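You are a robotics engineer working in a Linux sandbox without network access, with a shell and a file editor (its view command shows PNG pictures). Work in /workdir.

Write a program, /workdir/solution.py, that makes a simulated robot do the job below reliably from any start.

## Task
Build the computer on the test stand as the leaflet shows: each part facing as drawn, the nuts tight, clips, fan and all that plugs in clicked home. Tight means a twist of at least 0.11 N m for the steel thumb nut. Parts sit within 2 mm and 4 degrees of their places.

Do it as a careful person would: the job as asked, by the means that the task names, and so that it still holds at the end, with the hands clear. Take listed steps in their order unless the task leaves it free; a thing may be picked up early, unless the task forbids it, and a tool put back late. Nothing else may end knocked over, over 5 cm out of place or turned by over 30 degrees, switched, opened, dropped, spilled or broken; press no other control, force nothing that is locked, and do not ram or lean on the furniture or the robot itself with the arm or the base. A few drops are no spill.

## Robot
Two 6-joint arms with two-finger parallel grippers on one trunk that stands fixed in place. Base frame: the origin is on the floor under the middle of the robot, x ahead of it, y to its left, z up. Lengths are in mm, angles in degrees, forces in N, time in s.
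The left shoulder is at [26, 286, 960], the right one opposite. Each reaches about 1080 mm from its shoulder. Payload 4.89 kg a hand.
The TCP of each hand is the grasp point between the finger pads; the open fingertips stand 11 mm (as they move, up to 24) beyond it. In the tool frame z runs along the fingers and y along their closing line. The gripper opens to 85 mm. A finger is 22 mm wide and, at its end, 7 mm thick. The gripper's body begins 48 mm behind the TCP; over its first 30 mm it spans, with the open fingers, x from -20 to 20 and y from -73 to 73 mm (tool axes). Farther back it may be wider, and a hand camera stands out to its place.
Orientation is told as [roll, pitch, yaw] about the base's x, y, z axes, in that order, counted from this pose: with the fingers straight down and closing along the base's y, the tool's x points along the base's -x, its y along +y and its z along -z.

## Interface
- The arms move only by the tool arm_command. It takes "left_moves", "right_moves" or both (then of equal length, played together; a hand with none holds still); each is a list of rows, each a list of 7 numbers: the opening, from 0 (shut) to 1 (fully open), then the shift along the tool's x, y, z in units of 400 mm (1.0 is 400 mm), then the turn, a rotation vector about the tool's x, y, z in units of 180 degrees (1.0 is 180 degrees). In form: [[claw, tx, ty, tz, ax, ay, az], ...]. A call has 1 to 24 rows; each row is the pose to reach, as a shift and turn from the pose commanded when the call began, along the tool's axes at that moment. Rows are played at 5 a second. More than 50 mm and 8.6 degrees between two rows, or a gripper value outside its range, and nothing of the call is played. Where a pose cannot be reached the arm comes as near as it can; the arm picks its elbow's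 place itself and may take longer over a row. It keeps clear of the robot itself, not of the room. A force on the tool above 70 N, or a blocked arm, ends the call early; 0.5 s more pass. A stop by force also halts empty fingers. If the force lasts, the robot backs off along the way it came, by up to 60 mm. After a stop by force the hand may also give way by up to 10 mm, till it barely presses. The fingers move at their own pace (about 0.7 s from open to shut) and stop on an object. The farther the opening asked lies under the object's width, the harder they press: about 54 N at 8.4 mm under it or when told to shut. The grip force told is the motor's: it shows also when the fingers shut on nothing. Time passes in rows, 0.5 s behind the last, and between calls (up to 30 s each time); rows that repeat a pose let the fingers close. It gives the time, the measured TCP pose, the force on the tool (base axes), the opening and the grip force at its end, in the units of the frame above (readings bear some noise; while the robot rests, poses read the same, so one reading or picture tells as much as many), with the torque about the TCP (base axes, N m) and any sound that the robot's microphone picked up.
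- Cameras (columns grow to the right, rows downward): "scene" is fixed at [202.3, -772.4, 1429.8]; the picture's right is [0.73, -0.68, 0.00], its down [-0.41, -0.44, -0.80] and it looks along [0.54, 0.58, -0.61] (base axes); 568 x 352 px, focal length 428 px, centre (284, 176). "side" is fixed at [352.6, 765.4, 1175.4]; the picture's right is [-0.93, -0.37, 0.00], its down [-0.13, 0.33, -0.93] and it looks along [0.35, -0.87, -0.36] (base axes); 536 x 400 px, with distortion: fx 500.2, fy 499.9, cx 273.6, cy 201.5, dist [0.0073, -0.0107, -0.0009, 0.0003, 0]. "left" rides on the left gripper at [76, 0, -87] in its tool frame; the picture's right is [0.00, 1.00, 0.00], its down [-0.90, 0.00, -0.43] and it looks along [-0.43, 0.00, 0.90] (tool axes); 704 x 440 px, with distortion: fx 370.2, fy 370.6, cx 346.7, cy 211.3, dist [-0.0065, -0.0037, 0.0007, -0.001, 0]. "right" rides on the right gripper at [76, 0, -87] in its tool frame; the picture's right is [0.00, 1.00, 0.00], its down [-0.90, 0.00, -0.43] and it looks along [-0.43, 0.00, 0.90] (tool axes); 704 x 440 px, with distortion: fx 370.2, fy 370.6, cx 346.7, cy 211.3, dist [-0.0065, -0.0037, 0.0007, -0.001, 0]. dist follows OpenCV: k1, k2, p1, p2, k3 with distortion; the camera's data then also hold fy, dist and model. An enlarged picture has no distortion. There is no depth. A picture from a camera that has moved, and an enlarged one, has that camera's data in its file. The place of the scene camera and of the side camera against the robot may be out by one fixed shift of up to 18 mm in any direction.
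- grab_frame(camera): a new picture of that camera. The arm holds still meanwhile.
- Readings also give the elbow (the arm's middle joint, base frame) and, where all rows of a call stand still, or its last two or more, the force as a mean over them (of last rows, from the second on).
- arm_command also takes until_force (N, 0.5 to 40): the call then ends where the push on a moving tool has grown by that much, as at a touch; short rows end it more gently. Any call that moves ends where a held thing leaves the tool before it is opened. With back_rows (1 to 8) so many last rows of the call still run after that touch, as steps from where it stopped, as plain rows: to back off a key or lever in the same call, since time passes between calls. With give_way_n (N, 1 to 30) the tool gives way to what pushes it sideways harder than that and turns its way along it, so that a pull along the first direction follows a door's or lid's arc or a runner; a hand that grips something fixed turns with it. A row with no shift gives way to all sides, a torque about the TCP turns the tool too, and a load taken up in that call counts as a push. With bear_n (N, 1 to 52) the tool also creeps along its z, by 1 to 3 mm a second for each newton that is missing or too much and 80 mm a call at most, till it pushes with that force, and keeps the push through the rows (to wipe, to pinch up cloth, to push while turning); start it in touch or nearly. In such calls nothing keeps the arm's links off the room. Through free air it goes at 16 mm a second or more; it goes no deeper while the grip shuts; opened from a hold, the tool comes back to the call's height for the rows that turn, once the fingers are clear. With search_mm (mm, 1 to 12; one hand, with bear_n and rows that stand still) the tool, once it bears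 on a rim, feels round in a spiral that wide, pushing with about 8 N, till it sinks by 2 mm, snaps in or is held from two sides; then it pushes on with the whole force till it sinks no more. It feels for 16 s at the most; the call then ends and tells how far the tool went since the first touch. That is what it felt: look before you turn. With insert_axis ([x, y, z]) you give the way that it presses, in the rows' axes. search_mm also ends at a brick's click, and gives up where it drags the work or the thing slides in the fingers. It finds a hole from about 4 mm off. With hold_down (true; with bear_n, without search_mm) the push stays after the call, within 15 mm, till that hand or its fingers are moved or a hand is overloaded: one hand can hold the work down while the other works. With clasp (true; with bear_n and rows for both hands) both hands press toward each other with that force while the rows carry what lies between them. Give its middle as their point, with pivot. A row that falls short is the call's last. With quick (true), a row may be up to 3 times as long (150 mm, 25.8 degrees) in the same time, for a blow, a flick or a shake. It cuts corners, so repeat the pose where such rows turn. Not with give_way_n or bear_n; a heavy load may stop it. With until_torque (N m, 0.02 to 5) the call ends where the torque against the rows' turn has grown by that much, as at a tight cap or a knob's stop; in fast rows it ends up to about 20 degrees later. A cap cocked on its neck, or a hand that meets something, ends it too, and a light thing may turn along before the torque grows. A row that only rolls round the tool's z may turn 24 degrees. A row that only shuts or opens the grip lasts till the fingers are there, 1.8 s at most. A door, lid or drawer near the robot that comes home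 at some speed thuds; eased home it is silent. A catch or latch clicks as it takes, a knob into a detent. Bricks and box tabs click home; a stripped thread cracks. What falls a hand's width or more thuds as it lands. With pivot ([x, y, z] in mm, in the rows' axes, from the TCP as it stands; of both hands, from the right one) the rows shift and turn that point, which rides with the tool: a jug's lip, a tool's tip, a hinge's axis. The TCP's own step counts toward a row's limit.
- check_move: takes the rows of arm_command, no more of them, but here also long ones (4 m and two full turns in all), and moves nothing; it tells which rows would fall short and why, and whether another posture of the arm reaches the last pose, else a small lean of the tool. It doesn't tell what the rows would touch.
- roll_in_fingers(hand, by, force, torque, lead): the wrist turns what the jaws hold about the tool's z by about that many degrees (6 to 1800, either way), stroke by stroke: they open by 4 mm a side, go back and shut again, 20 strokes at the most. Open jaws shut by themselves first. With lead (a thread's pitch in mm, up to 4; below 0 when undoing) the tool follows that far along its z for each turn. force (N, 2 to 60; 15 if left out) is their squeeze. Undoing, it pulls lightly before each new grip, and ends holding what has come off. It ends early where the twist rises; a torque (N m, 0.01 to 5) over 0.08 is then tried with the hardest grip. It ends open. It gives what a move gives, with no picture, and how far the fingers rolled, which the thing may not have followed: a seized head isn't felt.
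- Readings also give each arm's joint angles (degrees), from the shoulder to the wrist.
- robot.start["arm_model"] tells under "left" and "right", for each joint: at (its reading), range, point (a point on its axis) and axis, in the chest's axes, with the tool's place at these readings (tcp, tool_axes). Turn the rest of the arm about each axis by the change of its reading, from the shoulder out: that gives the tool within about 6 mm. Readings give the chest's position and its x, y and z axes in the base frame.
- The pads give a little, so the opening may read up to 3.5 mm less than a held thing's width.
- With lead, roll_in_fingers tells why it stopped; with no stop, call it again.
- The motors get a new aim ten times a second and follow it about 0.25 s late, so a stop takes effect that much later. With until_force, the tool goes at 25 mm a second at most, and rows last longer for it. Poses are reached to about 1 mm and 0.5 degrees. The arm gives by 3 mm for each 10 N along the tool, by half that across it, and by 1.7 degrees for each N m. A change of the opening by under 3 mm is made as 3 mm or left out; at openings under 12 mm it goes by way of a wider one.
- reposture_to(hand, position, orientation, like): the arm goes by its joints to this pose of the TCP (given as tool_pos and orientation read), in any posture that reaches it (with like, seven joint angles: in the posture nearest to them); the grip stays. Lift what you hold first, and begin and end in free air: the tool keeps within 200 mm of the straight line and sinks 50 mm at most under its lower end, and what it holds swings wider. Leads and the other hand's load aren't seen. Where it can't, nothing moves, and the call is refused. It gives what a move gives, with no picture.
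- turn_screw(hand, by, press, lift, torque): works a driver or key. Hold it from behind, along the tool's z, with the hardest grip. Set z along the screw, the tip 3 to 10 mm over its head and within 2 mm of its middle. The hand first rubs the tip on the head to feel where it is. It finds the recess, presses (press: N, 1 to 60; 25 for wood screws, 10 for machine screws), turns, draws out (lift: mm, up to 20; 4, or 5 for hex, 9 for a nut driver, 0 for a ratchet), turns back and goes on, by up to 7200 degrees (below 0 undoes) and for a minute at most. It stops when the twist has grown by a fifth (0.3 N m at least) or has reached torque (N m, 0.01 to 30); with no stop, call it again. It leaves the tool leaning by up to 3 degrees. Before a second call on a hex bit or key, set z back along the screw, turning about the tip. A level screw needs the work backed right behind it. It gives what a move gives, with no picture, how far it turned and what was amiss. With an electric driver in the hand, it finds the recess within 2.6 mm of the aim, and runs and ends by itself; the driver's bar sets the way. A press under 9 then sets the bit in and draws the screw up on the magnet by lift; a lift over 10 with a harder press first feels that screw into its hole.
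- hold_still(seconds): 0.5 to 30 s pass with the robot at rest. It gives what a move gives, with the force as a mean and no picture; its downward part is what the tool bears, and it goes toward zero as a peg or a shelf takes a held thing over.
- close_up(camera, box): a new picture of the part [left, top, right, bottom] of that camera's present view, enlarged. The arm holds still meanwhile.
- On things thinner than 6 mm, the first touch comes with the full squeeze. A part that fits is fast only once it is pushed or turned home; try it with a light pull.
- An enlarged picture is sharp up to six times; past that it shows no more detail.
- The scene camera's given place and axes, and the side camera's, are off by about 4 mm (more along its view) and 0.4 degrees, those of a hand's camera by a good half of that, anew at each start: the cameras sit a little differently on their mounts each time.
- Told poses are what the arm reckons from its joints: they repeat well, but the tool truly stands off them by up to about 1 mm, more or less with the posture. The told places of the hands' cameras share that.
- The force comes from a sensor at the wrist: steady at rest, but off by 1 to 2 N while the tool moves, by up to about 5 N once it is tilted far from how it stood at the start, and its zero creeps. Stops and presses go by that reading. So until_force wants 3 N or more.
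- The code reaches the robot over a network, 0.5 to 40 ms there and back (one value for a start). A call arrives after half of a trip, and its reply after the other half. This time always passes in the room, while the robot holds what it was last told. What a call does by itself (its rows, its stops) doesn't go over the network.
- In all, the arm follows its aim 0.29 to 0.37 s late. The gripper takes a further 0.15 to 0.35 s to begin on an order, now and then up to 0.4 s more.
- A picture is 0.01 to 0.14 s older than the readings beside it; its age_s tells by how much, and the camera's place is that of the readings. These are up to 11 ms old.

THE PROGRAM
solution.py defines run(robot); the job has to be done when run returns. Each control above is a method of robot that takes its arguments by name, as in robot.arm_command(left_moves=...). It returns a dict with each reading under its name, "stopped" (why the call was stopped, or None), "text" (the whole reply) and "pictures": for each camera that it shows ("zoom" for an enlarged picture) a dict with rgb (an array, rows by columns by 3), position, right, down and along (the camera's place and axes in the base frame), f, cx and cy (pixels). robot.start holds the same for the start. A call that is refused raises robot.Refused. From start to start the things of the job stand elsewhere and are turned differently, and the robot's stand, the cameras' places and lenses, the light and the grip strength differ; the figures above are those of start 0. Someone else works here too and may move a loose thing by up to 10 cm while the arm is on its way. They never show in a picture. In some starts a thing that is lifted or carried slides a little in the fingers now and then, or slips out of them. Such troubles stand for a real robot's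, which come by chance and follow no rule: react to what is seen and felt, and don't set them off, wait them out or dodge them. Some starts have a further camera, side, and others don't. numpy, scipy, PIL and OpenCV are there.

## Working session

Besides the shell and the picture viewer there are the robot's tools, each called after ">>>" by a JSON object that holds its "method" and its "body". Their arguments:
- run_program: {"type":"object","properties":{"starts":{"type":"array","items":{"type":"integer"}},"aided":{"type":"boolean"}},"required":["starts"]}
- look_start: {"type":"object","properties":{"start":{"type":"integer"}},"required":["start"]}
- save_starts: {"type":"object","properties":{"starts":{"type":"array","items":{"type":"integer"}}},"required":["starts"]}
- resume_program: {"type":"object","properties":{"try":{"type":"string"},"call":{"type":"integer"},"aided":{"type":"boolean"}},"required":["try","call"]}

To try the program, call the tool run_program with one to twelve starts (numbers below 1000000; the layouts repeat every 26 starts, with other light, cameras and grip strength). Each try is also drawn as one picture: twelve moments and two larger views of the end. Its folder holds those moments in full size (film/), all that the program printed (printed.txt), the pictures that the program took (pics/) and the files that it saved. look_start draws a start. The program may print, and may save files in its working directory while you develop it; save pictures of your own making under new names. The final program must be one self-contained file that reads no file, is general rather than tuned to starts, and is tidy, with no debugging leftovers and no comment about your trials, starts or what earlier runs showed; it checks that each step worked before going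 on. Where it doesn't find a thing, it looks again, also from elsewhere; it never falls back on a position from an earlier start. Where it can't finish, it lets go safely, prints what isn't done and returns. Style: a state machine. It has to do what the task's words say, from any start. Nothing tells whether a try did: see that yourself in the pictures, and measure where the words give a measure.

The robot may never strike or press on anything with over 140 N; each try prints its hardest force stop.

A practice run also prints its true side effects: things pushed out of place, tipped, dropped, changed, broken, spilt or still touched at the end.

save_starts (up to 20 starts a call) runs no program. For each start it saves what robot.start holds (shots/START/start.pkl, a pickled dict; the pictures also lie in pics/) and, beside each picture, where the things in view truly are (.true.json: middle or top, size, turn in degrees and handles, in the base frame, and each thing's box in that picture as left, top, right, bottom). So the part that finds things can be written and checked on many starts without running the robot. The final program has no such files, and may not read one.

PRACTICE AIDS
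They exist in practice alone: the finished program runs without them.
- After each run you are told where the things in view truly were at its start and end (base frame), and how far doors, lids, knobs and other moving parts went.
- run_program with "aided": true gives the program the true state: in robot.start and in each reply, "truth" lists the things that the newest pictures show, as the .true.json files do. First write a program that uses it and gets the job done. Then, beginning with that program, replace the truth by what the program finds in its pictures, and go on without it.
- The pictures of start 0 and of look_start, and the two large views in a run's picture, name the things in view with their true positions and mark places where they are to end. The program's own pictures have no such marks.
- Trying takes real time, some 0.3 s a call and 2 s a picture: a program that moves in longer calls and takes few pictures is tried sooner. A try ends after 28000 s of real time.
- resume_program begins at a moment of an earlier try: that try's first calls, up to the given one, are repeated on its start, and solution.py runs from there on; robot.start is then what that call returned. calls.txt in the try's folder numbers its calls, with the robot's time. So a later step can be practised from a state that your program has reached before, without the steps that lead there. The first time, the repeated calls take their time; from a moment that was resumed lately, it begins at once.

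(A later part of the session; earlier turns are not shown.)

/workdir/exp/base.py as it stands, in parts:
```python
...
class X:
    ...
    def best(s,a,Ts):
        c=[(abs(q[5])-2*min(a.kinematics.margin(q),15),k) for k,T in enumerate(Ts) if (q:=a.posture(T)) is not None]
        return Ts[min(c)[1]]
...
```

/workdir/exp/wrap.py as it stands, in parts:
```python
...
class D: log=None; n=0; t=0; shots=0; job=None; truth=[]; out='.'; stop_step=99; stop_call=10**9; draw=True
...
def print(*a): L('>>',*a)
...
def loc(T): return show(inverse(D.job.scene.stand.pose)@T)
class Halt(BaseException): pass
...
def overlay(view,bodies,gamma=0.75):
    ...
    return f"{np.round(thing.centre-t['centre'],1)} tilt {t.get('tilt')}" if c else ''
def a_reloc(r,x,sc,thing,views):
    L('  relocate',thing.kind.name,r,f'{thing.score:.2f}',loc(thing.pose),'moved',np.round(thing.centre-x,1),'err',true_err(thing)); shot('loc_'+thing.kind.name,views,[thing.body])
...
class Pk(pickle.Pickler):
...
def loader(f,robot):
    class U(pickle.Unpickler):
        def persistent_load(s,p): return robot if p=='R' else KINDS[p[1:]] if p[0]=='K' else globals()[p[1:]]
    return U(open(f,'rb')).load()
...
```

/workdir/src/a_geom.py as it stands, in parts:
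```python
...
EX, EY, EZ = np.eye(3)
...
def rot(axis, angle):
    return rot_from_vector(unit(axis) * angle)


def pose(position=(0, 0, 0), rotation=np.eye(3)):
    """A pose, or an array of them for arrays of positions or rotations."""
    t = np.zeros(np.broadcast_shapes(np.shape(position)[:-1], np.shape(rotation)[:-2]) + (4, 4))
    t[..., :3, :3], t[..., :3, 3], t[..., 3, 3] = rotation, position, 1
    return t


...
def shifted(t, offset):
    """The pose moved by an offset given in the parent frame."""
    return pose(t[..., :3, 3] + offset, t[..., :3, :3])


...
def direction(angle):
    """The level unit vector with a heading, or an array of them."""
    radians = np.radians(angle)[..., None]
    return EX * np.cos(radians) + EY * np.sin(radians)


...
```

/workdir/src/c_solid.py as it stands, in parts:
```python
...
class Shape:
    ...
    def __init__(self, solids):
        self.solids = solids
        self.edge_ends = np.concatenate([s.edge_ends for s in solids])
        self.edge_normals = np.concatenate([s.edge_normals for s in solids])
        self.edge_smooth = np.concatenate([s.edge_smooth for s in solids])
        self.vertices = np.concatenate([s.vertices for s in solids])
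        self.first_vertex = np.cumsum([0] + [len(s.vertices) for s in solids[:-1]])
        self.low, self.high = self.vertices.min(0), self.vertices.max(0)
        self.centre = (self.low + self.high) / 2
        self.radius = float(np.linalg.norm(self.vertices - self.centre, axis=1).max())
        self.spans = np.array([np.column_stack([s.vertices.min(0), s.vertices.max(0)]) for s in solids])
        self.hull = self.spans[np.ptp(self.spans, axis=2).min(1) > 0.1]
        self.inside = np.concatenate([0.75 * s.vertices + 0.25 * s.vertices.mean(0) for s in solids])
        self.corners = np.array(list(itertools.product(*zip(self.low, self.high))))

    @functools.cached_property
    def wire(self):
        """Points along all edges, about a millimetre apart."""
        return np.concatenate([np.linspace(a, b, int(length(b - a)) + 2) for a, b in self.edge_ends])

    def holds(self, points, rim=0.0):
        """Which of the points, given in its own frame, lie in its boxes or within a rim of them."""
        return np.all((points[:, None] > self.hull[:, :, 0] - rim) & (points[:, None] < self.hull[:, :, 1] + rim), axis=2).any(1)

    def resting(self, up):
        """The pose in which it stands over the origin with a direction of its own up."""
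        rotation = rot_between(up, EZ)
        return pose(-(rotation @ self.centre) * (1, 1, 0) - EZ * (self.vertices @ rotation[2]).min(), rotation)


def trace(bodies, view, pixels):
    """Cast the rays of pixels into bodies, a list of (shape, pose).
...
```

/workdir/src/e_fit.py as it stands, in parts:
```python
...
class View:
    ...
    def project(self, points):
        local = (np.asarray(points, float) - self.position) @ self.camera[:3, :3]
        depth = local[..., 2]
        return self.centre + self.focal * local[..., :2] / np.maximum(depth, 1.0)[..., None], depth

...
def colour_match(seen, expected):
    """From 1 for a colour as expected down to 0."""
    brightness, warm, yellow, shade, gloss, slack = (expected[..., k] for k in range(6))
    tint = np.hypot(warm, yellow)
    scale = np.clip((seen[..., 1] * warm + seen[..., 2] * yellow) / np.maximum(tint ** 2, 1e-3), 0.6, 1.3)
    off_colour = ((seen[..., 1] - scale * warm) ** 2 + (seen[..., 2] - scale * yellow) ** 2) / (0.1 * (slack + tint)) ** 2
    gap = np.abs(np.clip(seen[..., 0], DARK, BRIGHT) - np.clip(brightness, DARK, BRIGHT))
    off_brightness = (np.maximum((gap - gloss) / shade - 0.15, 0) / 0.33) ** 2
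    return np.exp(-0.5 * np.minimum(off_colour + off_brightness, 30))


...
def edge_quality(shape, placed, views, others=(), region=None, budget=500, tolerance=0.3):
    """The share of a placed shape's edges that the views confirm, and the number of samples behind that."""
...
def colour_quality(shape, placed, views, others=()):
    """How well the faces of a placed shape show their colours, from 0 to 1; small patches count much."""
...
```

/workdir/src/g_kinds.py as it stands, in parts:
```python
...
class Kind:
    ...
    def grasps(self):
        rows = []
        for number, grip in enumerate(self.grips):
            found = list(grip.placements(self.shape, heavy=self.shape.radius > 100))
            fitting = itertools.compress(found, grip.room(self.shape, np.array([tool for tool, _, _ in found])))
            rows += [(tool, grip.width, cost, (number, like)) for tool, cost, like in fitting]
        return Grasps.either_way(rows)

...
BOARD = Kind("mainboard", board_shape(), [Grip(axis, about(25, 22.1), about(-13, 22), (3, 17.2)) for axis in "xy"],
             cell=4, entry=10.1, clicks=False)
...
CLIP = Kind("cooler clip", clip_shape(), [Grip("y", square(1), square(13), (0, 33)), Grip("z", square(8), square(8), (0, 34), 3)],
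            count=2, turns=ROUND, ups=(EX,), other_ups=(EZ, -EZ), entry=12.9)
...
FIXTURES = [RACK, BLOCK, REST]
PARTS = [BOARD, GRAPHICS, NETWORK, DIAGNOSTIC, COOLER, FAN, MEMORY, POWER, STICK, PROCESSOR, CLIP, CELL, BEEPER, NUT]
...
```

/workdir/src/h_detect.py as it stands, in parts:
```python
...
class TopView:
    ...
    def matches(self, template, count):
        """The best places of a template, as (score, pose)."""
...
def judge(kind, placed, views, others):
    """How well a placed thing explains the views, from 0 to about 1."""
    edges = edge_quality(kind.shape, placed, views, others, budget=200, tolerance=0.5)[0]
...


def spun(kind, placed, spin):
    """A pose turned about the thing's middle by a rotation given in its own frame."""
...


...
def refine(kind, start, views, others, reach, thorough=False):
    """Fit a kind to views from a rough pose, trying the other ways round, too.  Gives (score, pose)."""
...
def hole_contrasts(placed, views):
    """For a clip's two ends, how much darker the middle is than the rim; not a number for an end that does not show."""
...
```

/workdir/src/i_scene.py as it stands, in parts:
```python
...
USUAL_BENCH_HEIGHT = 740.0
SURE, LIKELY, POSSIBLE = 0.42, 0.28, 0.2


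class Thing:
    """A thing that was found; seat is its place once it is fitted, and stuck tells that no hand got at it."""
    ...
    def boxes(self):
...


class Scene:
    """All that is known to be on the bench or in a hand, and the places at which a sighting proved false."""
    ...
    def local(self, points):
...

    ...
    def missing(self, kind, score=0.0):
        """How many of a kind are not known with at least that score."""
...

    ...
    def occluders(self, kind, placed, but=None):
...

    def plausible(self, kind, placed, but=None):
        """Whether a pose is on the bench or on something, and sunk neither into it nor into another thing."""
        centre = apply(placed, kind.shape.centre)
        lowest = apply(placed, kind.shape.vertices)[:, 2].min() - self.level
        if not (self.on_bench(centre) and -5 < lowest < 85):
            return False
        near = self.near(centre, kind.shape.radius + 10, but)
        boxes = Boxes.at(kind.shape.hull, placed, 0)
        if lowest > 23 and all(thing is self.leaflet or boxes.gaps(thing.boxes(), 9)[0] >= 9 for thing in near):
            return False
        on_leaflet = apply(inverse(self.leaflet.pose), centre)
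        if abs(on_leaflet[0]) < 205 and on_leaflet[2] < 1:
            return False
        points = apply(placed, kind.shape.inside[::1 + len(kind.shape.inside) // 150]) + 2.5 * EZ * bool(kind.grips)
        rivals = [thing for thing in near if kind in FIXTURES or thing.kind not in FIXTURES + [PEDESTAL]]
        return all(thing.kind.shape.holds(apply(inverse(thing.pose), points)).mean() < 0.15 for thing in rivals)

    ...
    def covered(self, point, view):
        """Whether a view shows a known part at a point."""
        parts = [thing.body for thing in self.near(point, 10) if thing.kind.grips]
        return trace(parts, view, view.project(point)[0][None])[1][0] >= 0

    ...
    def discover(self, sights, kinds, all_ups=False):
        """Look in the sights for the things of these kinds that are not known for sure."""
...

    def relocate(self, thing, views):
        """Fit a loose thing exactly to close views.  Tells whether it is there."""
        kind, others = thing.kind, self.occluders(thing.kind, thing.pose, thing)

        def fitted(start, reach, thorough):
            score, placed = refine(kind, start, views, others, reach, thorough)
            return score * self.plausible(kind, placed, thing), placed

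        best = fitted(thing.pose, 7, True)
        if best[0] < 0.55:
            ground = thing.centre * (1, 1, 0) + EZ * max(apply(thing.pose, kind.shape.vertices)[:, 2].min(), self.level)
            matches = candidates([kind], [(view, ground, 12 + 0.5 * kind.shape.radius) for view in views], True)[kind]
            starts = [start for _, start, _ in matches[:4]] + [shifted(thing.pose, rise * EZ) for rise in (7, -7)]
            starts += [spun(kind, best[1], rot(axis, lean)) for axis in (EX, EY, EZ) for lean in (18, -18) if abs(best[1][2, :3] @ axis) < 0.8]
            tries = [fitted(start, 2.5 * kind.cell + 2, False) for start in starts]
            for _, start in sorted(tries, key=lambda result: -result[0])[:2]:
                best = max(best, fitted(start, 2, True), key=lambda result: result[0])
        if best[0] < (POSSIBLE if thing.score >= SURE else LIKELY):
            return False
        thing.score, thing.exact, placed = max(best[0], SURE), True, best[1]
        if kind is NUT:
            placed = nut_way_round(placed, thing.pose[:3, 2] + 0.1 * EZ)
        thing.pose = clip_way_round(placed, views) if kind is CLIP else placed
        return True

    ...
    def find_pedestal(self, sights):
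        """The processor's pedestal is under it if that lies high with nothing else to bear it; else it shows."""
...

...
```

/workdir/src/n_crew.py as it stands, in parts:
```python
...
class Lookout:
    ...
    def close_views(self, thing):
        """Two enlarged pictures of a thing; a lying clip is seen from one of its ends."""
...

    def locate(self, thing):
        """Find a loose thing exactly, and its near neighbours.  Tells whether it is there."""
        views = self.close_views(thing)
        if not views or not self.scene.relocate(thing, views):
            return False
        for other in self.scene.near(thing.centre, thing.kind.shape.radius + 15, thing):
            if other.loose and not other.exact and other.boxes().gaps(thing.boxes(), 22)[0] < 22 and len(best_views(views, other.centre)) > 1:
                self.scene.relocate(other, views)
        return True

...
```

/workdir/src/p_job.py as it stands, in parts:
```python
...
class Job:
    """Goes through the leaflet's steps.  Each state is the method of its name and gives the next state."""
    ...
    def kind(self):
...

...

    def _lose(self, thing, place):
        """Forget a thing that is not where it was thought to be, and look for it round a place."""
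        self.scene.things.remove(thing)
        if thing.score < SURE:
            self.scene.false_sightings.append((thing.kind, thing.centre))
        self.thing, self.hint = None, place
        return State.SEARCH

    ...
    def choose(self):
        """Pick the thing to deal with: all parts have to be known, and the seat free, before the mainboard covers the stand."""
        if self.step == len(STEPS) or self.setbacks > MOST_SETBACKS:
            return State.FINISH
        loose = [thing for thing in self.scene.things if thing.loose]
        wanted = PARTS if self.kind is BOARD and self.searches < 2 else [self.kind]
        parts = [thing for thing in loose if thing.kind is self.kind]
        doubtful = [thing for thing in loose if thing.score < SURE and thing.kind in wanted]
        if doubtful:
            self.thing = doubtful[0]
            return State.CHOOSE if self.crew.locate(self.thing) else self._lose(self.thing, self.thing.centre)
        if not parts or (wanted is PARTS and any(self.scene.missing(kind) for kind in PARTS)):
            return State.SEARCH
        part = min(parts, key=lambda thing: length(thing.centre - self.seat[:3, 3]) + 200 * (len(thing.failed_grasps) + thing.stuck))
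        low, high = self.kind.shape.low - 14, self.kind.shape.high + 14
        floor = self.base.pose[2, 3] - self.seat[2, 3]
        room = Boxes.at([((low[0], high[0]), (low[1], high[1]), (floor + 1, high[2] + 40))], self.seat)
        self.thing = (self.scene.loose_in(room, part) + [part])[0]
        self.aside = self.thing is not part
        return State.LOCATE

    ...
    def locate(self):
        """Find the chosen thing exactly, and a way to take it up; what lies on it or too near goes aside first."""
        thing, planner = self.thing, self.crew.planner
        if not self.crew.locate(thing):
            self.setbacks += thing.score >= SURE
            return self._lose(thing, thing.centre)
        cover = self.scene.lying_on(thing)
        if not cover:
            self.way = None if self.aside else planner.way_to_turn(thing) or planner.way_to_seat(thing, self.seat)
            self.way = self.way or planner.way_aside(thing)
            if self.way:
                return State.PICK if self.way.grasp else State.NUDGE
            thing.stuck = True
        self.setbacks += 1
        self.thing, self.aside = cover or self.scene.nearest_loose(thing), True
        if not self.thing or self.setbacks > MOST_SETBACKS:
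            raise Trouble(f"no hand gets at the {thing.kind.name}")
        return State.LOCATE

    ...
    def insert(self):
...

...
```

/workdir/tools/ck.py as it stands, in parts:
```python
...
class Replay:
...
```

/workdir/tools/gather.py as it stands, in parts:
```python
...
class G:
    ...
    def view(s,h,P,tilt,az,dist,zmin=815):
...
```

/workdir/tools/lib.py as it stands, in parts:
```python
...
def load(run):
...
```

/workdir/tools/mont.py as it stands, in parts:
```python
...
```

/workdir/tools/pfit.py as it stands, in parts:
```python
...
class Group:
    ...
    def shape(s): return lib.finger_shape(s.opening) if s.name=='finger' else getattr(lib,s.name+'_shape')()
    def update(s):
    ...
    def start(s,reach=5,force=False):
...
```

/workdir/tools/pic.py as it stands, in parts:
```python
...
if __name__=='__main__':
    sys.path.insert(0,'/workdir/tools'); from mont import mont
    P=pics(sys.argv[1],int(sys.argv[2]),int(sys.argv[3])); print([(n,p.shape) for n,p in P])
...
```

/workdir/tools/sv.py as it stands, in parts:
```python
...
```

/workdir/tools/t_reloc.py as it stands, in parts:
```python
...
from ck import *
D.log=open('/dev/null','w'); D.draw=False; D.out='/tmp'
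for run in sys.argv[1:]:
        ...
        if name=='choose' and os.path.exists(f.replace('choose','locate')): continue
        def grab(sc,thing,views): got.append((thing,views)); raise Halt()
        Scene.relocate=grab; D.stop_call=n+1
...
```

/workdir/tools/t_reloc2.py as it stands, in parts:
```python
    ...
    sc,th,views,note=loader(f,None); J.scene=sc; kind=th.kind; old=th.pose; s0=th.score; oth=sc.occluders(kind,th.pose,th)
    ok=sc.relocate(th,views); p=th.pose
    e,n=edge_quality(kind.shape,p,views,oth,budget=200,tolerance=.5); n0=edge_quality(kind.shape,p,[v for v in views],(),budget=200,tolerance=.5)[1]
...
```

```bash
cd /workdir && export OMP_NUM_THREADS=1 && cat > /tmp/e1.py <<'E'
import sys; sys.path.insert(0,'tools'); from ed import *
sub('c_solid.py','''        self.inside = np.concatenate([0.75 * s.vertices + 0.25 * s.vertices.mean(0) for s in solids])
''','')
sub('c_solid.py','''    def holds(self, points, rim=0.0):''','''    @functools.cached_property
    def inside(self):
        """Points spread through its boxes."""
        random, volumes = np.random.default_rng(0), np.ptp(self.hull, axis=2).prod(1)
        spans = self.hull[random.choice(len(volumes), 150, p=volumes / volumes.sum())]
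        return spans[..., 0] + np.ptp(spans, axis=2) * random.uniform(0.12, 0.88, (150, 3))

    def holds(self, points, rim=0.0):''')
sub('i_scene.py','kind.shape.inside[::1 + len(kind.shape.inside) // 150]','kind.shape.inside')
sub('i_scene.py','''SURE, LIKELY, POSSIBLE = 0.42, 0.28, 0.2
''','''SURE, LIKELY, POSSIBLE = 0.42, 0.28, 0.2
# The share of its edges that close views confirm of a thing that is really there.
CRISP = 0.46
''')
sub('i_scene.py','''        return trace(parts, view, view.project(point)[0][None])[1][0] >= 0''',
'''        return np.mean(trace(parts, view, view.project(point + 4.5 * direction(np.arange(0, 360, 60)))[0])[1] >= 0) > 0.6''')
sub('i_scene.py','''        """Whether a view shows a known part at a point."""''','''        """Whether a view shows a known part round a point."""''')
sub('i_scene.py','''    def relocate(self, thing, views):
        """Fit a loose thing exactly to close views.  Tells whether it is there."""''','''    def relocate(self, thing, views, least):
        """Fit a loose thing exactly to close views.  Tells whether it is there, with at least that share of its edges."""''')
sub('i_scene.py','''            starts = [start for _, start, _ in matches[:4]] + [shifted(thing.pose, rise * EZ) for rise in (7, -7)]
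''','''            starts = [start for _, start, _ in matches[:4]] + [shifted(thing.pose, rise * EZ) for rise in (7, -7)]
            starts += [shifted(best[1], way * (2 + 2 * kind.cell) * axis) for axis in best[1][:3, :3].T for way in (1, -1)]
''')
sub('i_scene.py','''        if best[0] < (POSSIBLE if thing.score >= SURE else LIKELY):
            return False
        thing.score, thing.exact, placed = max(best[0], SURE), True, best[1]
''','''        score, placed = best
        edges = kind.faint * edge_quality(kind.shape, placed, views, others, budget=200, tolerance=0.5)[0]
        if score < POSSIBLE or edges < least:
            return False
        thing.score, thing.exact = max(score, SURE) if edges >= CRISP else LIKELY, True
''')
sub('n_crew.py','''    def locate(self, thing):
        """Find a loose thing exactly, and its near neighbours.  Tells whether it is there."""
        views = self.close_views(thing)
        if not views or not self.scene.relocate(thing, views):''','''    def locate(self, thing, least):
        """Find a loose thing exactly, and those of its near neighbours that show well.  Tells whether it is there."""
        views = self.close_views(thing)
        if not views or not self.scene.relocate(thing, views, least):''')
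sub('n_crew.py','''self.scene.relocate(other, views)''','''self.scene.relocate(other, views, 0.6)''')
sub('p_job.py','''    def _lose(self, thing, place):''','''    def _found_again(self, thing):
        """Whether a close look confirms a thing; the longer the search, the less is asked.  A doubtful thing gets two grasps."""
        spent = thing.score < SURE and len(thing.failed_grasps) >= 2
        return not spent and self.crew.locate(thing, CRISP - 0.06 * self.searches)

    def _lose(self, thing, place):''')
sub('p_job.py','''if thing.score < SURE and thing.kind in wanted]''','''if thing.score < SURE and not thing.exact and thing.kind in wanted]''')
sub('p_job.py','''State.CHOOSE if self.crew.locate(self.thing) else''','''State.CHOOSE if self._found_again(self.thing) else''')
sub('p_job.py','''        if not self.crew.locate(thing):''','''        if not self._found_again(thing):''')
sub('p_job.py','''+ 200 * (len(thing.failed_grasps) + thing.stuck))''','''
                   + 200 * (len(thing.failed_grasps) + thing.stuck + (thing.score < SURE)))''')
E
python /tmp/e1.py; sed -i 's/ $//' src/p_job.py; grep -n "\.inside" src/*.py
sed -i 's/def a_reloc(r,x,sc,thing,views):/def a_reloc(r,x,sc,thing,views,*a):/; s/hook(Scene,.relocate.,a_reloc,lambda sc,t,v:t.centre)/hook(Scene,"relocate",a_reloc,lambda sc,t,v,*a:t.centre)/' exp/wrap.py
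sed -i 's/sc.relocate(th,views)/sc.relocate(th,views,CRISP)/' tools/t_reloc2.py; sed -i 's/def grab(sc,thing,views):/def grab(sc,thing,views,*a):/' tools/t_reloc.py
cp /tmp/rl.txt /tmp/rl_old.txt; time (python tools/t_reloc2.py 0 2 > /tmp/a0.txt & python tools/t_reloc2.py 1 2 > /tmp/a1.txt; wait); sort /tmp/a0.txt /tmp/a1.txt > /tmp/rl.txt
python - <<'E'
o={l.split()[0]:l.split() for l in open('/tmp/rl_old.txt')}
for l in open('/tmp/rl.txt'):
    w=l.split(); p=o[w[0]]
    if w[2]!=p[2] or abs(float(w[6])-float(p[6]))>0.02: print(' '.join(p[:17]),'\n   ->',' '.join(w[2:17]))
E
```

```text
src/i_scene.py:95:        points = apply(placed, kind.shape.inside) + 2.5 * EZ * bool(kind.grips)
037_start27_0102 graphics_card True prior 0.54 judge 0.43 edge 0.52 vis 1.00 upz 0.36 low 2 mv 22 
   -> True prior 0.54 judge 0.50 edge 0.60 vis 1.00 upz 0.50 low 1 mv 23
037_start33_0181 beeper True prior 0.50 judge 0.54 edge 0.70 vis 1.00 upz -0.03 low 5 mv 2 
   -> True prior 0.50 judge 0.56 edge 0.72 vis 1.00 upz -0.03 low 5 mv 2
039_start25_0298 thumb_nut True prior 0.51 judge 0.21 edge 0.32 vis 0.61 upz 0.99 low -2 mv 11 
   -> False prior 0.51 judge 0.04 edge 0.06 vis 0.90 upz 1.00 low 9 mv 0
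039_start25_0313 thumb_nut True prior 0.42 judge 0.32 edge 0.40 vis 1.00 upz 0.89 low 9 mv 5 
   -> False prior 0.42 judge 0.15 edge 0.19 vis 1.00 upz 0.99 low 16 mv 0
039_start25_0511 thumb_nut True prior 0.42 judge 0.34 edge 0.43 vis 1.00 upz 0.87 low 4 mv 5 
   -> False prior 0.42 judge 0.34 edge 0.42 vis 1.00 upz 0.89 low 9 mv 0
039_start25_0598 thumb_nut True prior 0.42 judge 0.30 edge 0.37 vis 1.00 upz 0.83 low 12 mv 9 
   -> False prior 0.42 judge 0.30 edge 0.39 vis 1.00 upz 0.87 low 4 mv 0
039_start25_0612 thumb_nut True prior 0.42 judge 0.29 edge 0.32 vis 1.00 upz 0.92 low 10 mv 15 
   -> True prior 0.42 judge 0.46 edge 0.55 vis 1.00 upz 0.54 low 7 mv 5
039_start25_0626 thumb_nut True prior 0.42 judge 0.29 edge 0.32 vis 1.00 upz 0.82 low 6 mv 3 
   -> False prior 0.42 judge 0.20 edge 0.23 vis 1.00 upz 0.92 low 10 mv 0
039_start25_0639 thumb_nut True prior 0.42 judge 0.28 edge 0.31 vis 1.00 upz 0.86 low 7 mv 1 
   -> False prior 0.42 judge 0.27 edge 0.29 vis 1.00 upz 0.82 low 6 mv 0
039_start25_0654 thumb_nut True prior 0.42 judge 0.33 edge 0.39 vis 1.00 upz 0.84 low -3 mv 11 
   -> False prior 0.42 judge 0.25 edge 0.27 vis 1.00 upz 0.86 low 7 mv 0
039_start3_0167 cooler_clip True prior 0.42 judge 0.35 edge 0.45 vis 0.87 upz 0.99 low 6 mv 3 
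   -> False prior 0.42 judge 0.13 edge 0.16 vis 0.86 upz 0.98 low 6 mv 0
039_start3_0236 cooler_clip True prior 0.43 judge 0.47 edge 0.58 vis 0.84 upz 0.72 low 7 mv 4 
   -> True prior 0.43 judge 0.50 edge 0.59 vis 0.85 upz 0.64 low 9 mv 11
real	2m16.790s
user	4m20.550s
sys	0m0.822s
```

```bash
cd /workdir && export OMP_NUM_THREADS=1 && cat > /tmp/t_g.py <<'E'
import sys; sys.path.insert(0,'/workdir/tools')
from ck import *
D.log=open('/dev/null','w'); D.draw=False; D.out='/tmp'
class J: robot=None
D.job=J()
sc,th,views,note=loader('/tmp/ds/039_start25_0085.pkl',None); J.scene=sc; kind=th.kind
print(loc(th.pose))
T=sc.stand.pose@pose((234.1,80.1,7.9))
oth=sc.occluders(kind,T,th)
s,p=refine(kind,T,views,oth,3,True)
print(s,loc(p),edge_quality(kind.shape,p,views,oth,budget=200,tolerance=.5),colour_quality(kind.shape,p,views,oth), sc.plausible(kind,p,th))
for v in views: print(v.position-p[:3,3])
ims=[overlay(v,[(kind.shape,p)]) for v in views]
cv2.imwrite('/tmp/m.png',np.hstack([cv2.resize(i[80:420,200:560],None,fx=2.2,fy=2.2) for i in ims]))
E
python /tmp/t_g.py
```

```text
[234.3  81.7   8.8][ 0.2 -0.1  0.1]
0.27432905314583766 [232.9  81.5   8.2][0.1 0.3 0.1] (0.42358165422540067, 424) 0.6476414887408198 True
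[-72.   83.5 233. ]
[-60.6 -93.7 233.2]
```

View /tmp/m.png

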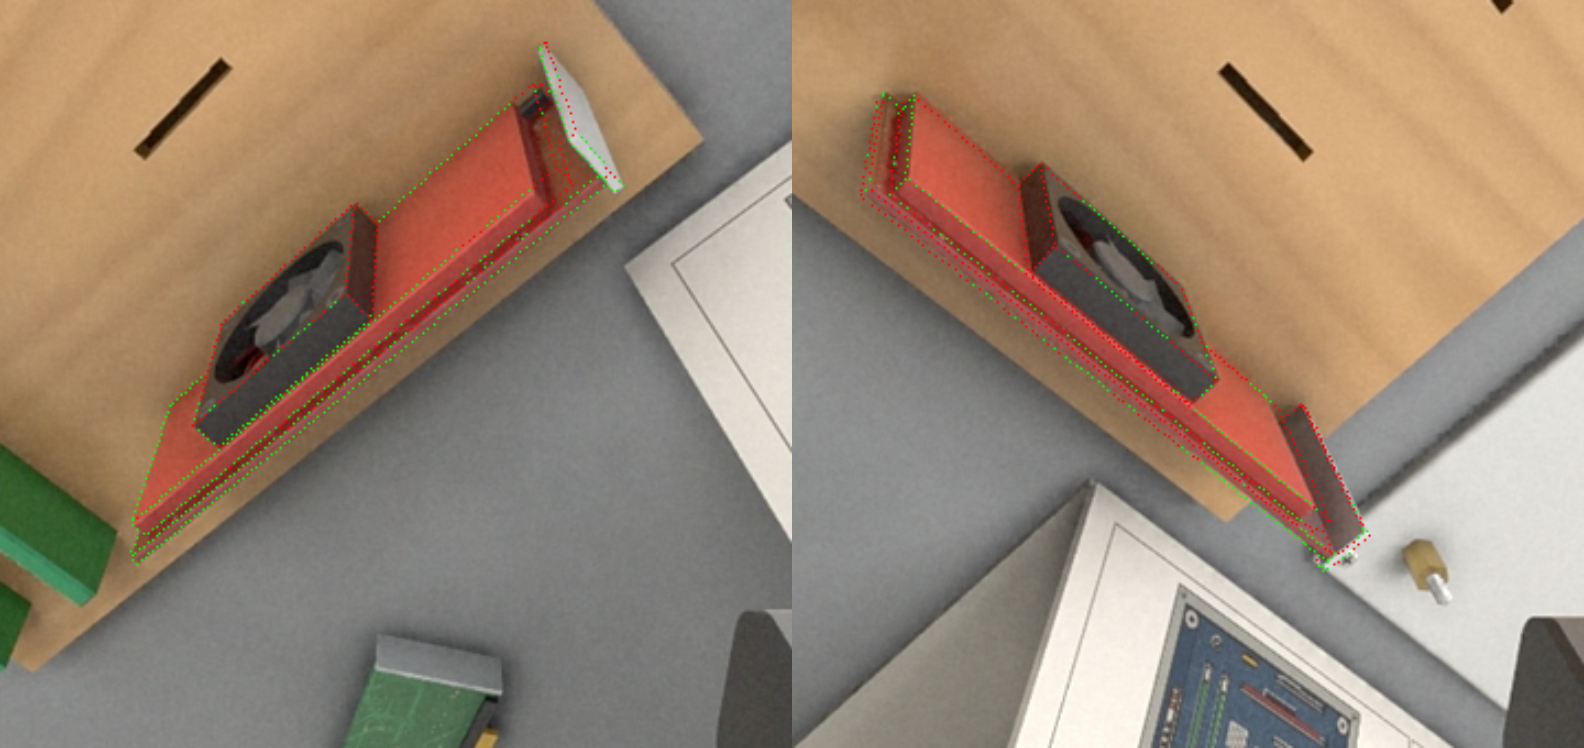

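```bash
cd /workdir && export OMP_NUM_THREADS=1 && ls -t tools | head -40 && cp src/e_fit.py /tmp/e_fit_old.py && cat > /tmp/e1.py <<'E'
import sys; sys.path.insert(0,'tools'); from ed import *
sub('e_fit.py','''    off_colour = ((seen[..., 1] - scale * warm) ** 2 + (seen[..., 2] - scale * yellow) ** 2) / (0.1 * (slack + tint)) ** 2
''','''    warmer, yellower = seen[..., 1] - scale * warm, seen[..., 2] - scale * yellow
    glow = np.clip(0.6 * warmer + 0.8 * yellower, 0, 0.5 * (shade - 1))
    off_colour = ((warmer - 0.6 * glow) ** 2 + (yellower - 0.8 * glow) ** 2) / (0.1 * (slack + tint)) ** 2
''')
sub('e_fit.py','''    """From 1 for a colour as expected down to 0."""''','''    """From 1 for a colour as expected down to 0.  A face in the shade may take on the glow of wood."""''')
E
python /tmp/e1.py; python /tmp/t_g.py; cp /tmp/rl.txt /tmp/rl_old.txt; (python tools/t_reloc2.py 0 2 > /tmp/a0.txt & python tools/t_reloc2.py 1 2 > /tmp/a1.txt; wait); sort /tmp/a0.txt /tmp/a1.txt > /tmp/rl.txt
cat > /tmp/cmp.py <<'E'
import numpy as np,collections
o={l.split()[0]:l.split() for l in open('/tmp/rl_old.txt')}; K=collections.defaultdict(list)
for l in open('/tmp/rl.txt'):
    w=l.split(); p=o[w[0]]
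    if w[2]!=p[2] or abs(float(w[16])-float(p[16]))>2: print(' '.join(p[:17]),'\n   ->',' '.join(w[2:17]))
    elif w[2]=='True': K[w[1]].append([float(x) for x in (p[6],w[6],p[8],w[8])])
for k,v in K.items(): v=np.array(v); print(k,len(v),'min',v.min(0),'med',np.median(v,0).round(2))
E
python /tmp/cmp.py
```

```text
t_reloc.py
t_reloc2.py
t_plan2.py
t_plan.py
t_map.py
lg
pic.py
sum.sh
ck.py
t_stand.py
ed.py
t_leaf2.py
t_leaf.py
t_nut2.py
t_nut.py
t_dbg.py
t_det.py
t_g.py
t_ortho.py
t_pad.py
sv.py
t_cal2.py
t_cal.py
build.py
pfit.py
lib.py
pfit_cache.pkl
groups.py
ortho.py
show.py
gather.py
t_kin.py
base0.py
mont.py
[234.3  81.7   8.8][ 0.2 -0.1  0.1]
0.4785180234972494 [233.   81.5   8.5][ 0.4  0.2 -0.2] (0.5898122199346697, 427) 0.8113057127745713 True
[-72.   83.6 232.7]
[-60.6 -93.5 232.9]
039_start25_0085 graphics_card True prior 0.38 judge 0.33 edge 0.52 vis 0.99 upz 1.00 low 13 mv 7 
   -> True prior 0.38 judge 0.48 edge 0.59 vis 0.99 upz 1.00 low 8 mv 1
039_start25_0612 thumb_nut True prior 0.42 judge 0.46 edge 0.55 vis 1.00 upz 0.54 low 7 mv 5 
   -> False prior 0.42 judge 0.27 edge 0.33 vis 1.00 upz 0.83 low 12 mv 0
039_start3_0167 cooler_clip False prior 0.42 judge 0.13 edge 0.16 vis 0.86 upz 0.98 low 6 mv 0 
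   -> True prior 0.42 judge 0.43 edge 0.50 vis 0.87 upz 0.99 low 6 mv 3
039_start3_0202 cooler_clip True prior 0.42 judge 0.43 edge 0.51 vis 0.87 upz 0.97 low 1 mv 6 
   -> True prior 0.42 judge 0.51 edge 0.55 vis 0.81 upz 0.95 low 2 mv 1
coin_cell 14 min [0.57 0.71 0.54 0.6 ] med [0.7  0.94 0.7  0.76]
thumb_nut 82 min [0.35 0.35 0.47 0.47] med [0.74 0.78 0.84 0.88]
cooler_clip 26 min [0.42 0.36 0.5  0.37] med [0.91 0.94 0.96 0.96]
mainboard 26 min [0.52 0.53 0.61 0.62] med [0.57 0.58 0.66 0.66]
processor 9 min [0.59 0.61 0.48 0.5 ] med [0.77 0.8  0.66 0.7 ]
storage_stick 10 min [0.5  0.56 0.57 0.62] med [0.64 0.66 0.78 0.8 ]
cooler 7 min [0.63 0.62 0.75 0.73] med [0.72 0.72 0.85 0.85]
fan 6 min [0.57 0.57 0.74 0.74] med [0.64 0.64 0.79 0.79]
memory_module 17 min [0.35 0.81 0.37 0.59] med [0.57 1.15 0.52 0.73]
power_module 17 min [0.49 0.53 0.61 0.62] med [0.56 0.67 0.73 0.81]
network_card 16 min [0.5  0.51 0.58 0.59] med [0.68 0.69 0.74 0.75]
graphics_card 15 min [0.5  0.45 0.6  0.52] med [0.57 0.6  0.67 0.68]
diagnostic_card 13 min [0.54 0.56 0.6  0.61] med [0.66 0.7  0.74 0.75]
beeper 35 min [0.39 0.6  0.56 0.69] med [0.6  0.7  0.72 0.77]
```

```bash
cd /workdir && export OMP_NUM_THREADS=1 && sort -k2,2 -k7,7n /tmp/rl.txt | awk '$7<0.56 && $3=="True" && $2!="mainboard"' | cut -c1-120; cat tools/t_det.py | head -50; grep -n "faint" src/*.py | cut -c1-150; ls /tmp/*.py | tr '\n' ' '; ls runs | cut -c1-3 | sort | uniq -c | tail -12 | tr '\n' ' '
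```

```text
037_start31_0090 cooler_clip True prior 0.68 judge 0.36 edge 0.37 vis 1.00 upz -0.00 low 5 mv 2 | grips True 34.1 34.0
039_start3_0167 cooler_clip True prior 0.42 judge 0.43 edge 0.50 vis 0.87 upz 0.99 low 6 mv 3 | grips False 0.0 13.0
039_start3_0184 cooler_clip True prior 0.42 judge 0.51 edge 0.56 vis 0.84 upz 0.95 low 2 mv 5 | grips False 0.0 13.0
039_start3_0202 cooler_clip True prior 0.42 judge 0.51 edge 0.55 vis 0.81 upz 0.95 low 2 mv 1 | grips False 0.0 13.0
039_start3_0219 cooler_clip True prior 0.43 judge 0.53 edge 0.54 vis 0.90 upz 0.81 low 6 mv 6 | grips False 0.0 13.0
037_start27_0102 graphics_card True prior 0.54 judge 0.45 edge 0.52 vis 1.00 upz 0.37 low 2 mv 22 | grips False 51.3 57.
039_start25_0085 graphics_card True prior 0.38 judge 0.48 edge 0.59 vis 0.99 upz 1.00 low 8 mv 1 | SEARCH  step 0 t=201 
037_start30_1001 graphics_card True prior 0.60 judge 0.54 edge 0.60 vis 1.00 upz 0.03 low -3 mv 1 | grips True 58.1 57.4
037_start26_0834 network_card True prior 0.61 judge 0.51 edge 0.59 vis 1.00 upz 0.02 low 0 mv 2 | grips True 44.1 43.5
039_start16_0096 network_card True prior 0.58 judge 0.54 edge 0.59 vis 1.00 upz -0.00 low 6 mv 1 | grips True 38.9 43.5
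037_start38_0861 power_module True prior 0.50 judge 0.53 edge 0.62 vis 1.00 upz -0.07 low -1 mv 2 | grips True 52.0 52.2
037_start38_0845 power_module True prior 0.48 judge 0.55 edge 0.71 vis 1.00 upz -0.11 low -0 mv 3 | grips True 52.4 54.0
037_start29_1705 thumb_nut True prior 0.70 judge 0.35 edge 0.47 vis 0.88 upz 1.00 low 20 mv 1 | grips True 15.6 16.0
037_start31_0291 thumb_nut True prior 0.21 judge 0.40 edge 0.47 vis 0.92 upz 1.00 low 7 mv 12 | SEARCH  step 1 t=576 cpu
037_start38_0135 thumb_nut True prior 0.57 judge 0.52 edge 0.65 vis 0.78 upz 1.00 low 6 mv 4 | grips True 15.7 16.0
from sv import *
import os
class A: pass
NAMES={'mainboard':'mainboard','thumb nut':'nut','processor':'processor','storage stick':'stick','cooler':'finned','cooler clip':'clip','fan':'fan','memory module':'memory','power module':'power','network card':'network','graphics card':'graphics','diagnostic card':'diagnostic','beeper':'beeper','coin cell':'cell'}
def prep(s):
    d=sload(s); f=f'/workdir/v/cal{s}.pkl'
    C=pickle.load(open(f,'rb')) if os.path.exists(f) else {}
    for h in('left','right'):
        V=[v for v in d['views'] if v.hand==h]
        if h not in C:
            a=A(); a.told_mount=a.mount=V[0].told
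            pads=[v for v in V if v.tag.startswith('pads')]; cal=[v for v in V if v.tag.startswith('cal')]
            g=bench_gain(cal or [v for v in V if v.tag.startswith('s')],d['B']); B=d['B']
            for v in V: v.gain=g
            if cal: B=calibrate(a,pads,cal,fit_shape(STAND.shape,B,cal,30,finest=4).pose,(8,5,3,2,1.2,0.8))
            C[h]=(g,a.mount,B if cal else None)
        for v in V: v.gain=C[h][0]; v.camera=v.tool@C[h][1]
    pickle.dump(C,open(f,'wb'))
    d['stand']=C['right'][2] if s!=9 else C['left'][2]; d['C']=C
    Wd=d['B']@inverse(pose([865,-120,740],rot(EZ,-90)))
    d['sights']=[(v,apply(Wd,[*map(float,v.tag[1:].split('_')[:2]),746]),125) for v in d['views'] if v.tag.startswith('s')]
    return d
def draw(d,scene,res=1.0):
    S=d['stand']; xs=np.arange(-560,600,res); ys=np.arange(310,-280,-res)
    P=apply(S,np.stack([np.repeat(xs[None],len(ys),0),np.repeat(ys[:,None],len(xs),1),np.full((len(ys),len(xs)),8.)],-1))
    out=np.zeros(P.shape,np.uint8); best=np.full(P.shape[:2],1e9)
    for v,m,_ in d['sights']:
        px,dep=v.project(P); sc=length(P-m); ok=v.holds(px,2)&~v.behind_fingers(px)&(dep>0)&(sc<best)
        im=cv2.remap(overlay(v,[t.body for t in scene.things if length(t.centre-m)<200+t.kind.shape.radius],1,1),px.astype(np.float32),None,cv2.INTER_LINEAR); out[ok]=im[ok]; best[ok]=sc[ok]
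    for t in scene.things:
        x,y,z=scene.local(t.centre); cv2.putText(out,f'{t.kind.name[:4]}{t.score:.2f}',(int((x+560)/res),int((310-y)/res)-10),0,.4,(0,255,255))
    return out
if __name__=='__main__':
  ims=[]
  for s in map(int,sys.argv[2:]):
    d=prep(s); t=time.process_time(); sc=Scene(d['stand'])
    sc.discover(d['sights'],PARTS[:1]+FIXTURES+PARTS[1:]); t1=time.process_time()-t
    m1=[k.name for k in PARTS if sc.missing(k)]
    sc.discover(d['sights'],PARTS,True); t2=time.process_time()-t
    errs=[]
    for tr in d['truth']:
        ks=[k for k in PARTS if NAMES[k.name] in tr['name']]
        if not ks: continue
        e=min([length(t.centre-tr['centre']) for t in sc.of_kind(ks[0])] or [999])
        if e>3: errs.append((ks[0].name,round(float(e)),tr['centre']))
    print(s,f'{t1:.1f} {t2:.1f}','miss1',m1,'miss',[k.name for k in PARTS+FIXTURES if sc.missing(k)],'low',[(t.kind.name,round(t.score,2)) for t in sc.things if t.score<0.42],'err',errs,flush=True)
    pickle.dump((d['stand'],[(t.kind.name,t.pose,t.score) for t in sc.things[1:]]),open(f'/workdir/v/scene{s}.pkl','wb'))
    if sys.argv[1]=='d': ims.append(draw(d,sc))
  if ims: mont(ims,W+'v/a.png',1,1,sys.argv[2:])
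src/g_kinds.py:126:    cell is the grain, in mm, at which it is searched; faint makes up for edges that hardly show;
src/g_kinds.py:130:    def __init__(self, name, shape, grips=(), count=1, turns=1, ups=(EZ,), other_ups=(), cell=2, faint=1.0,
src/g_kinds.py:133:        self.ups, self.other_ups, self.cell, self.faint = ups, other_ups, cell, faint
src/g_kinds.py:181:                 other_ups=(-EZ,), faint=1.7, entry=3.5, clicks=False, drop=1.5)
src/g_kinds.py:193:              count=2, other_ups=(EX, -EX), faint=2.0, entry=15.5)
src/g_kinds.py:211:            other_ups=(EY, -EY), cell=1, faint=1.4)
src/h_detect.py:157:    return kind.faint * edges * colour_quality(kind.shape, placed, views, others)
src/i_scene.py:227:        edges = kind.faint * edge_quality(kind.shape, placed, views, others, budget=200, tolerance=0.5)[0]
/tmp/b.py /tmp/c.py /tmp/cmp.py /tmp/comp.py /tmp/comp2.py /tmp/d31.py /tmp/e.py /tmp/e1.py /tmp/e2.py /tmp/e_fit_old.py /tmp/f1.py /tmp/o.py /tmp/r.py /tmp/t.py /tmp/t1.py /tmp/t2.py /tmp/t3.py /tmp/t_g.py /tmp/t_ins.py /tmp/why.py /tmp/why2.py /tmp/why3.py /tmp/z.py       2 027       1 028       2 029      10 030       1 031       1 032       1 033       1 034       1 035      10 036      10 037       9 039 
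```

```bash
cd /workdir && export OMP_NUM_THREADS=1 && sed -i 's/faint=2.0, entry=15.5/faint=1.5, entry=15.5/; s/cell=1, faint=1.4)/cell=1, faint=1.2)/' src/g_kinds.py && cat > tools/t_surv.py <<'E'
"""replays the start of runs up to the survey's pictures, caches (scene, sights), and runs the discovery"""
from ck import *
D.log=open('/dev/null','w'); D.draw=False; D.out='/tmp'
os.makedirs('/tmp/sv',exist_ok=True); k0,kn=int(sys.argv[1]),int(sys.argv[2]); res={}
class J: robot=None
for d in sorted(glob.glob(W+'runs/03[679]_*')+glob.glob(W+'runs/0[4-9]?_*'))[k0::kn]:
    run=os.path.basename(d); f=f'/tmp/sv/{run}.pkl'
    if not os.path.exists(f):
        if not os.path.exists(d+'/start.pkl'): continue
        job=D.job=Job(Replay(d,0)); D.n=0; keep=Scene.discover
        def grab(sc,sights,*a): Pk(open(f,'wb')).dump((sc,sights)); raise Halt()
        Scene.discover=grab
        try: job.run()
        except (Halt,Exception) as e: pass
        Scene.discover=keep
        if not os.path.exists(f): print(run,'no replay'); continue
    D.job=J(); sc,sights=loader(f,None); J.scene=sc; t=time.process_time()
    sc.discover(sights,[BOARD]+FIXTURES+PARTS[1:]); sc.discover(sights,PARTS,True); sc.find_pedestal(sights)
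    res[run]=[(t.kind.name,round(float(t.score),2),np.round(sc.local(t.centre)).astype(int)) for t in sc.things[2:]]
    print(run,f'{time.process_time()-t:.0f}s miss',[k.name for k in PARTS+FIXTURES[:2] if sc.missing(k)],'low',[(n,s,p.tolist()) for n,s,p in res[run] if s<SURE],flush=True)
pickle.dump(res,open(f'/tmp/sv_{sys.argv[3]}_{k0}.pkl','wb'))
E
time (python tools/t_surv.py 0 2 new > /tmp/a0.txt & python tools/t_surv.py 1 2 new > /tmp/a1.txt; wait); sort /tmp/a0.txt /tmp/a1.txt | cut -c1-250
```

```text
036_start0 11s miss [] low []
036_start1 15s miss [] low [('graphics card', 0.3, [153, -139, 9])]
036_start10 11s miss [] low []
036_start12 13s miss [] low [('thumb nut', 0.31, [-97, 34, 12])]
036_start13 10s miss [] low []
036_start4 14s miss [] low [('power module', 0.4, [141, 85, 9])]
036_start6 16s miss [] low [('cooler', 0.41, [15, -173, 19])]
036_start7 25s miss [] low [('memory module', 0.29, [338, 25, 25]), ('storage stick', 0.37, [270, -205, 6])]
036_start8 11s miss [] low []
036_start9 17s miss [] low [('storage stick', 0.25, [-235, 15, 15])]
037_start26 16s miss [] low [('thumb nut', 0.38, [-60, -231, 11])]
037_start27 13s miss [] low []
037_start28 15s miss [] low [('diagnostic card', 0.29, [400, -23, 6])]
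037_start29 13s miss [] low []
037_start30 10s miss [] low []
037_start31 11s miss [] low []
037_start32 11s miss [] low []
037_start33 11s miss [] low []
037_start35 14s miss [] low []
037_start38 11s miss [] low []
039_start0 12s miss [] low []
039_start16 11s miss [] low []
039_start25 24s miss [] low [('processor', 0.41, [-123, -154, 16])]
039_start26 16s miss [] low [('thumb nut', 0.38, [-60, -231, 12])]
039_start3 15s miss [] low []
039_start31 15s miss [] low [('processor', 0.41, [-116, -170, 17])]
039_start32 11s miss [] low []
039_start33 11s miss [] low []
039_start9 14s miss [] low []
real	4m22.848s
user	8m26.304s
sys	0m2.618s
```

```bash
cd /workdir && export OMP_NUM_THREADS=1 && cp src/e_fit.py /tmp/e_fit_new.py && cp src/g_kinds.py /tmp/g_new.py && cp /tmp/e_fit_old.py src/e_fit.py && sed -i 's/faint=1.5, entry=15.5/faint=2.0, entry=15.5/; s/cell=1, faint=1.2)/cell=1, faint=1.4)/' src/g_kinds.py && (python tools/t_surv.py 0 2 old > /tmp/b0.txt & python tools/t_surv.py 1 2 old > /tmp/b1.txt; wait); cp /tmp/e_fit_new.py src/e_fit.py; cp /tmp/g_new.py src/g_kinds.py; sort /tmp/b0.txt /tmp/b1.txt | grep -v "miss \[\] low \[\]" | cut -c1-250; cat > /tmp/cmp2.py <<'E'
import pickle,numpy as np,sys
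def ld(t): 
    r={}
    for k in (0,1): r.update(pickle.load(open(f'/tmp/sv_{t}_{k}.pkl','rb')))
    return r
o,n=ld(sys.argv[1]),ld(sys.argv[2])
for run in sorted(n):
    for A,B,t in ((o,n,'old only'),(n,o,'new only')):
        x=[(a,s,p.tolist()) for a,s,p in A.get(run,[]) if not any(a==b and np.linalg.norm(p-q)<6 for b,_,q in B.get(run,[]))]
        if x: print(run,t,x)
E
python /tmp/cmp2.py old new
```

```text
036_start1 16s miss [] low [('graphics card', 0.29, [153, -140, 8])]
036_start12 17s miss [] low [('coin cell', 0.4, [235, -65, 25])]
036_start4 16s miss [] low [('power module', 0.35, [141, 85, 9])]
036_start6 17s miss [] low [('cooler', 0.41, [15, -174, 19])]
036_start7 29s miss [] low [('memory module', 0.4, [371, 26, 23]), ('memory module', 0.32, [338, 25, 24]), ('power module', 0.41, [434, -81, 7]), ('storage stick', 0.32, [275, -205, 12]), ('thumb nut', 0.37, [-257, -126, 19]), ('thumb nut', 0.36, [-2
036_start8 24s miss [] low [('graphics card', 0.32, [234, 75, 38]), ('memory module', 0.41, [334, 24, 23]), ('coin cell', 0.33, [234, -66, 24])]
036_start9 17s miss [] low [('storage stick', 0.26, [-235, 14, 15])]
037_start26 20s miss [] low [('coin cell', 0.36, [234, -64, 26]), ('thumb nut', 0.38, [-60, -231, 11])]
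037_start27 24s miss [] low [('graphics card', 0.41, [153, -140, 13]), ('power module', 0.41, [210, -158, 5]), ('coin cell', 0.4, [234, -66, 24])]
037_start28 23s miss [] low [('diagnostic card', 0.3, [400, -23, 6]), ('memory module', 0.37, [334, 25, 23]), ('coin cell', 0.35, [235, -65, 25])]
037_start30 20s miss [] low [('power module', 0.41, [140, 85, 8])]
037_start31 21s miss [] low [('processor', 0.41, [-115, -171, 16])]
037_start33 18s miss [] low [('storage stick', 0.36, [268, -206, 12])]
039_start16 25s miss [] low [('coin cell', 0.4, [234, -65, 24]), ('thumb nut', 0.38, [-348, -110, 17])]
039_start25 31s miss [] low [('graphics card', 0.39, [234, 77, 38]), ('processor', 0.4, [-123, -155, 16]), ('coin cell', 0.35, [235, -64, 25]), ('thumb nut', 0.3, [-363, -226, 9])]
039_start26 22s miss [] low [('coin cell', 0.39, [234, -65, 25]), ('beeper', 0.4, [-145, 104, 6]), ('thumb nut', 0.36, [-60, -231, 12])]
039_start31 15s miss [] low [('processor', 0.38, [-116, -170, 17])]
039_start33 16s miss [] low [('coin cell', 0.39, [233, -65, 25])]
036_start12 old only [('thumb nut', 0.48, [-99, 35, 6])]
036_start12 new only [('thumb nut', 0.31, [-97, 34, 12])]
036_start7 old only [('storage stick', 0.32, [275, -205, 12])]
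036_start7 new only [('storage stick', 0.37, [270, -205, 6])]
036_start8 old only [('beeper', 0.43, [280, -190, 9])]
036_start8 new only [('beeper', 0.48, [-83, 16, 11])]
```

```bash
cd /workdir && export OMP_NUM_THREADS=1 && grep -n -i "beeper" runs/036_start8/log.txt | grep -E "reloc|discov" | sed -E 's/.*(\(.beeper[^)]*\)).*/\1/' | cut -c1-160 | head -4; cat > /tmp/t_g.py <<'E'
import sys; sys.path.insert(0,'/workdir/tools')
from ck import *
D.log=open('/dev/null','w'); D.draw=False; D.out='/tmp'
class J: robot=None
D.job=J()
sc,th,views,note=loader('/tmp/ds/037_start31_0090.pkl',None); J.scene=sc; kind=th.kind
print(loc(th.pose)); oth=sc.occluders(kind,th.pose,th); sc.relocate(th,views,CRISP); p=th.pose
print(th.score,loc(p),[judge(kind,q,views,oth) for q in (p,spun(CLIP,p,rot(EX,180)))],hole_contrasts(p,views))
cv2.imwrite('/tmp/m.png',np.hstack([overlay(v,[(kind.shape,p)])[60:380,150:550] for v in views]))
E
python /tmp/t_g.py
```

```text
('beeper', 0.4, [-83, 16, 10])
17:[97]   relocate beeper True 0.42 [-83.8   7.3  12.8][-86.9 -87.2 -13.7] moved [-0.4 -0.5  2.7] err 
20:[101]   relocate beeper True 0.42 [-83.6   7.1  13.4][-78.5 -81.9 -21.5] moved [-0.2 -0.2  0.8] err 
96:[195]   relocate beeper True 0.45 [-211.8 -132.8   16.7][ -86.2   32.6 -146.4] moved [-0.   0.5 -3.1] err 
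[-107.5 -110.5   13. ][ 65.2 -87.2 145.7]
0.7246444927926382 [-78.8 -91.6  11.8][-94.1 -88.8 124.9] [0.36473839563559207, 0.7246444927926382] [nan  0.]
```

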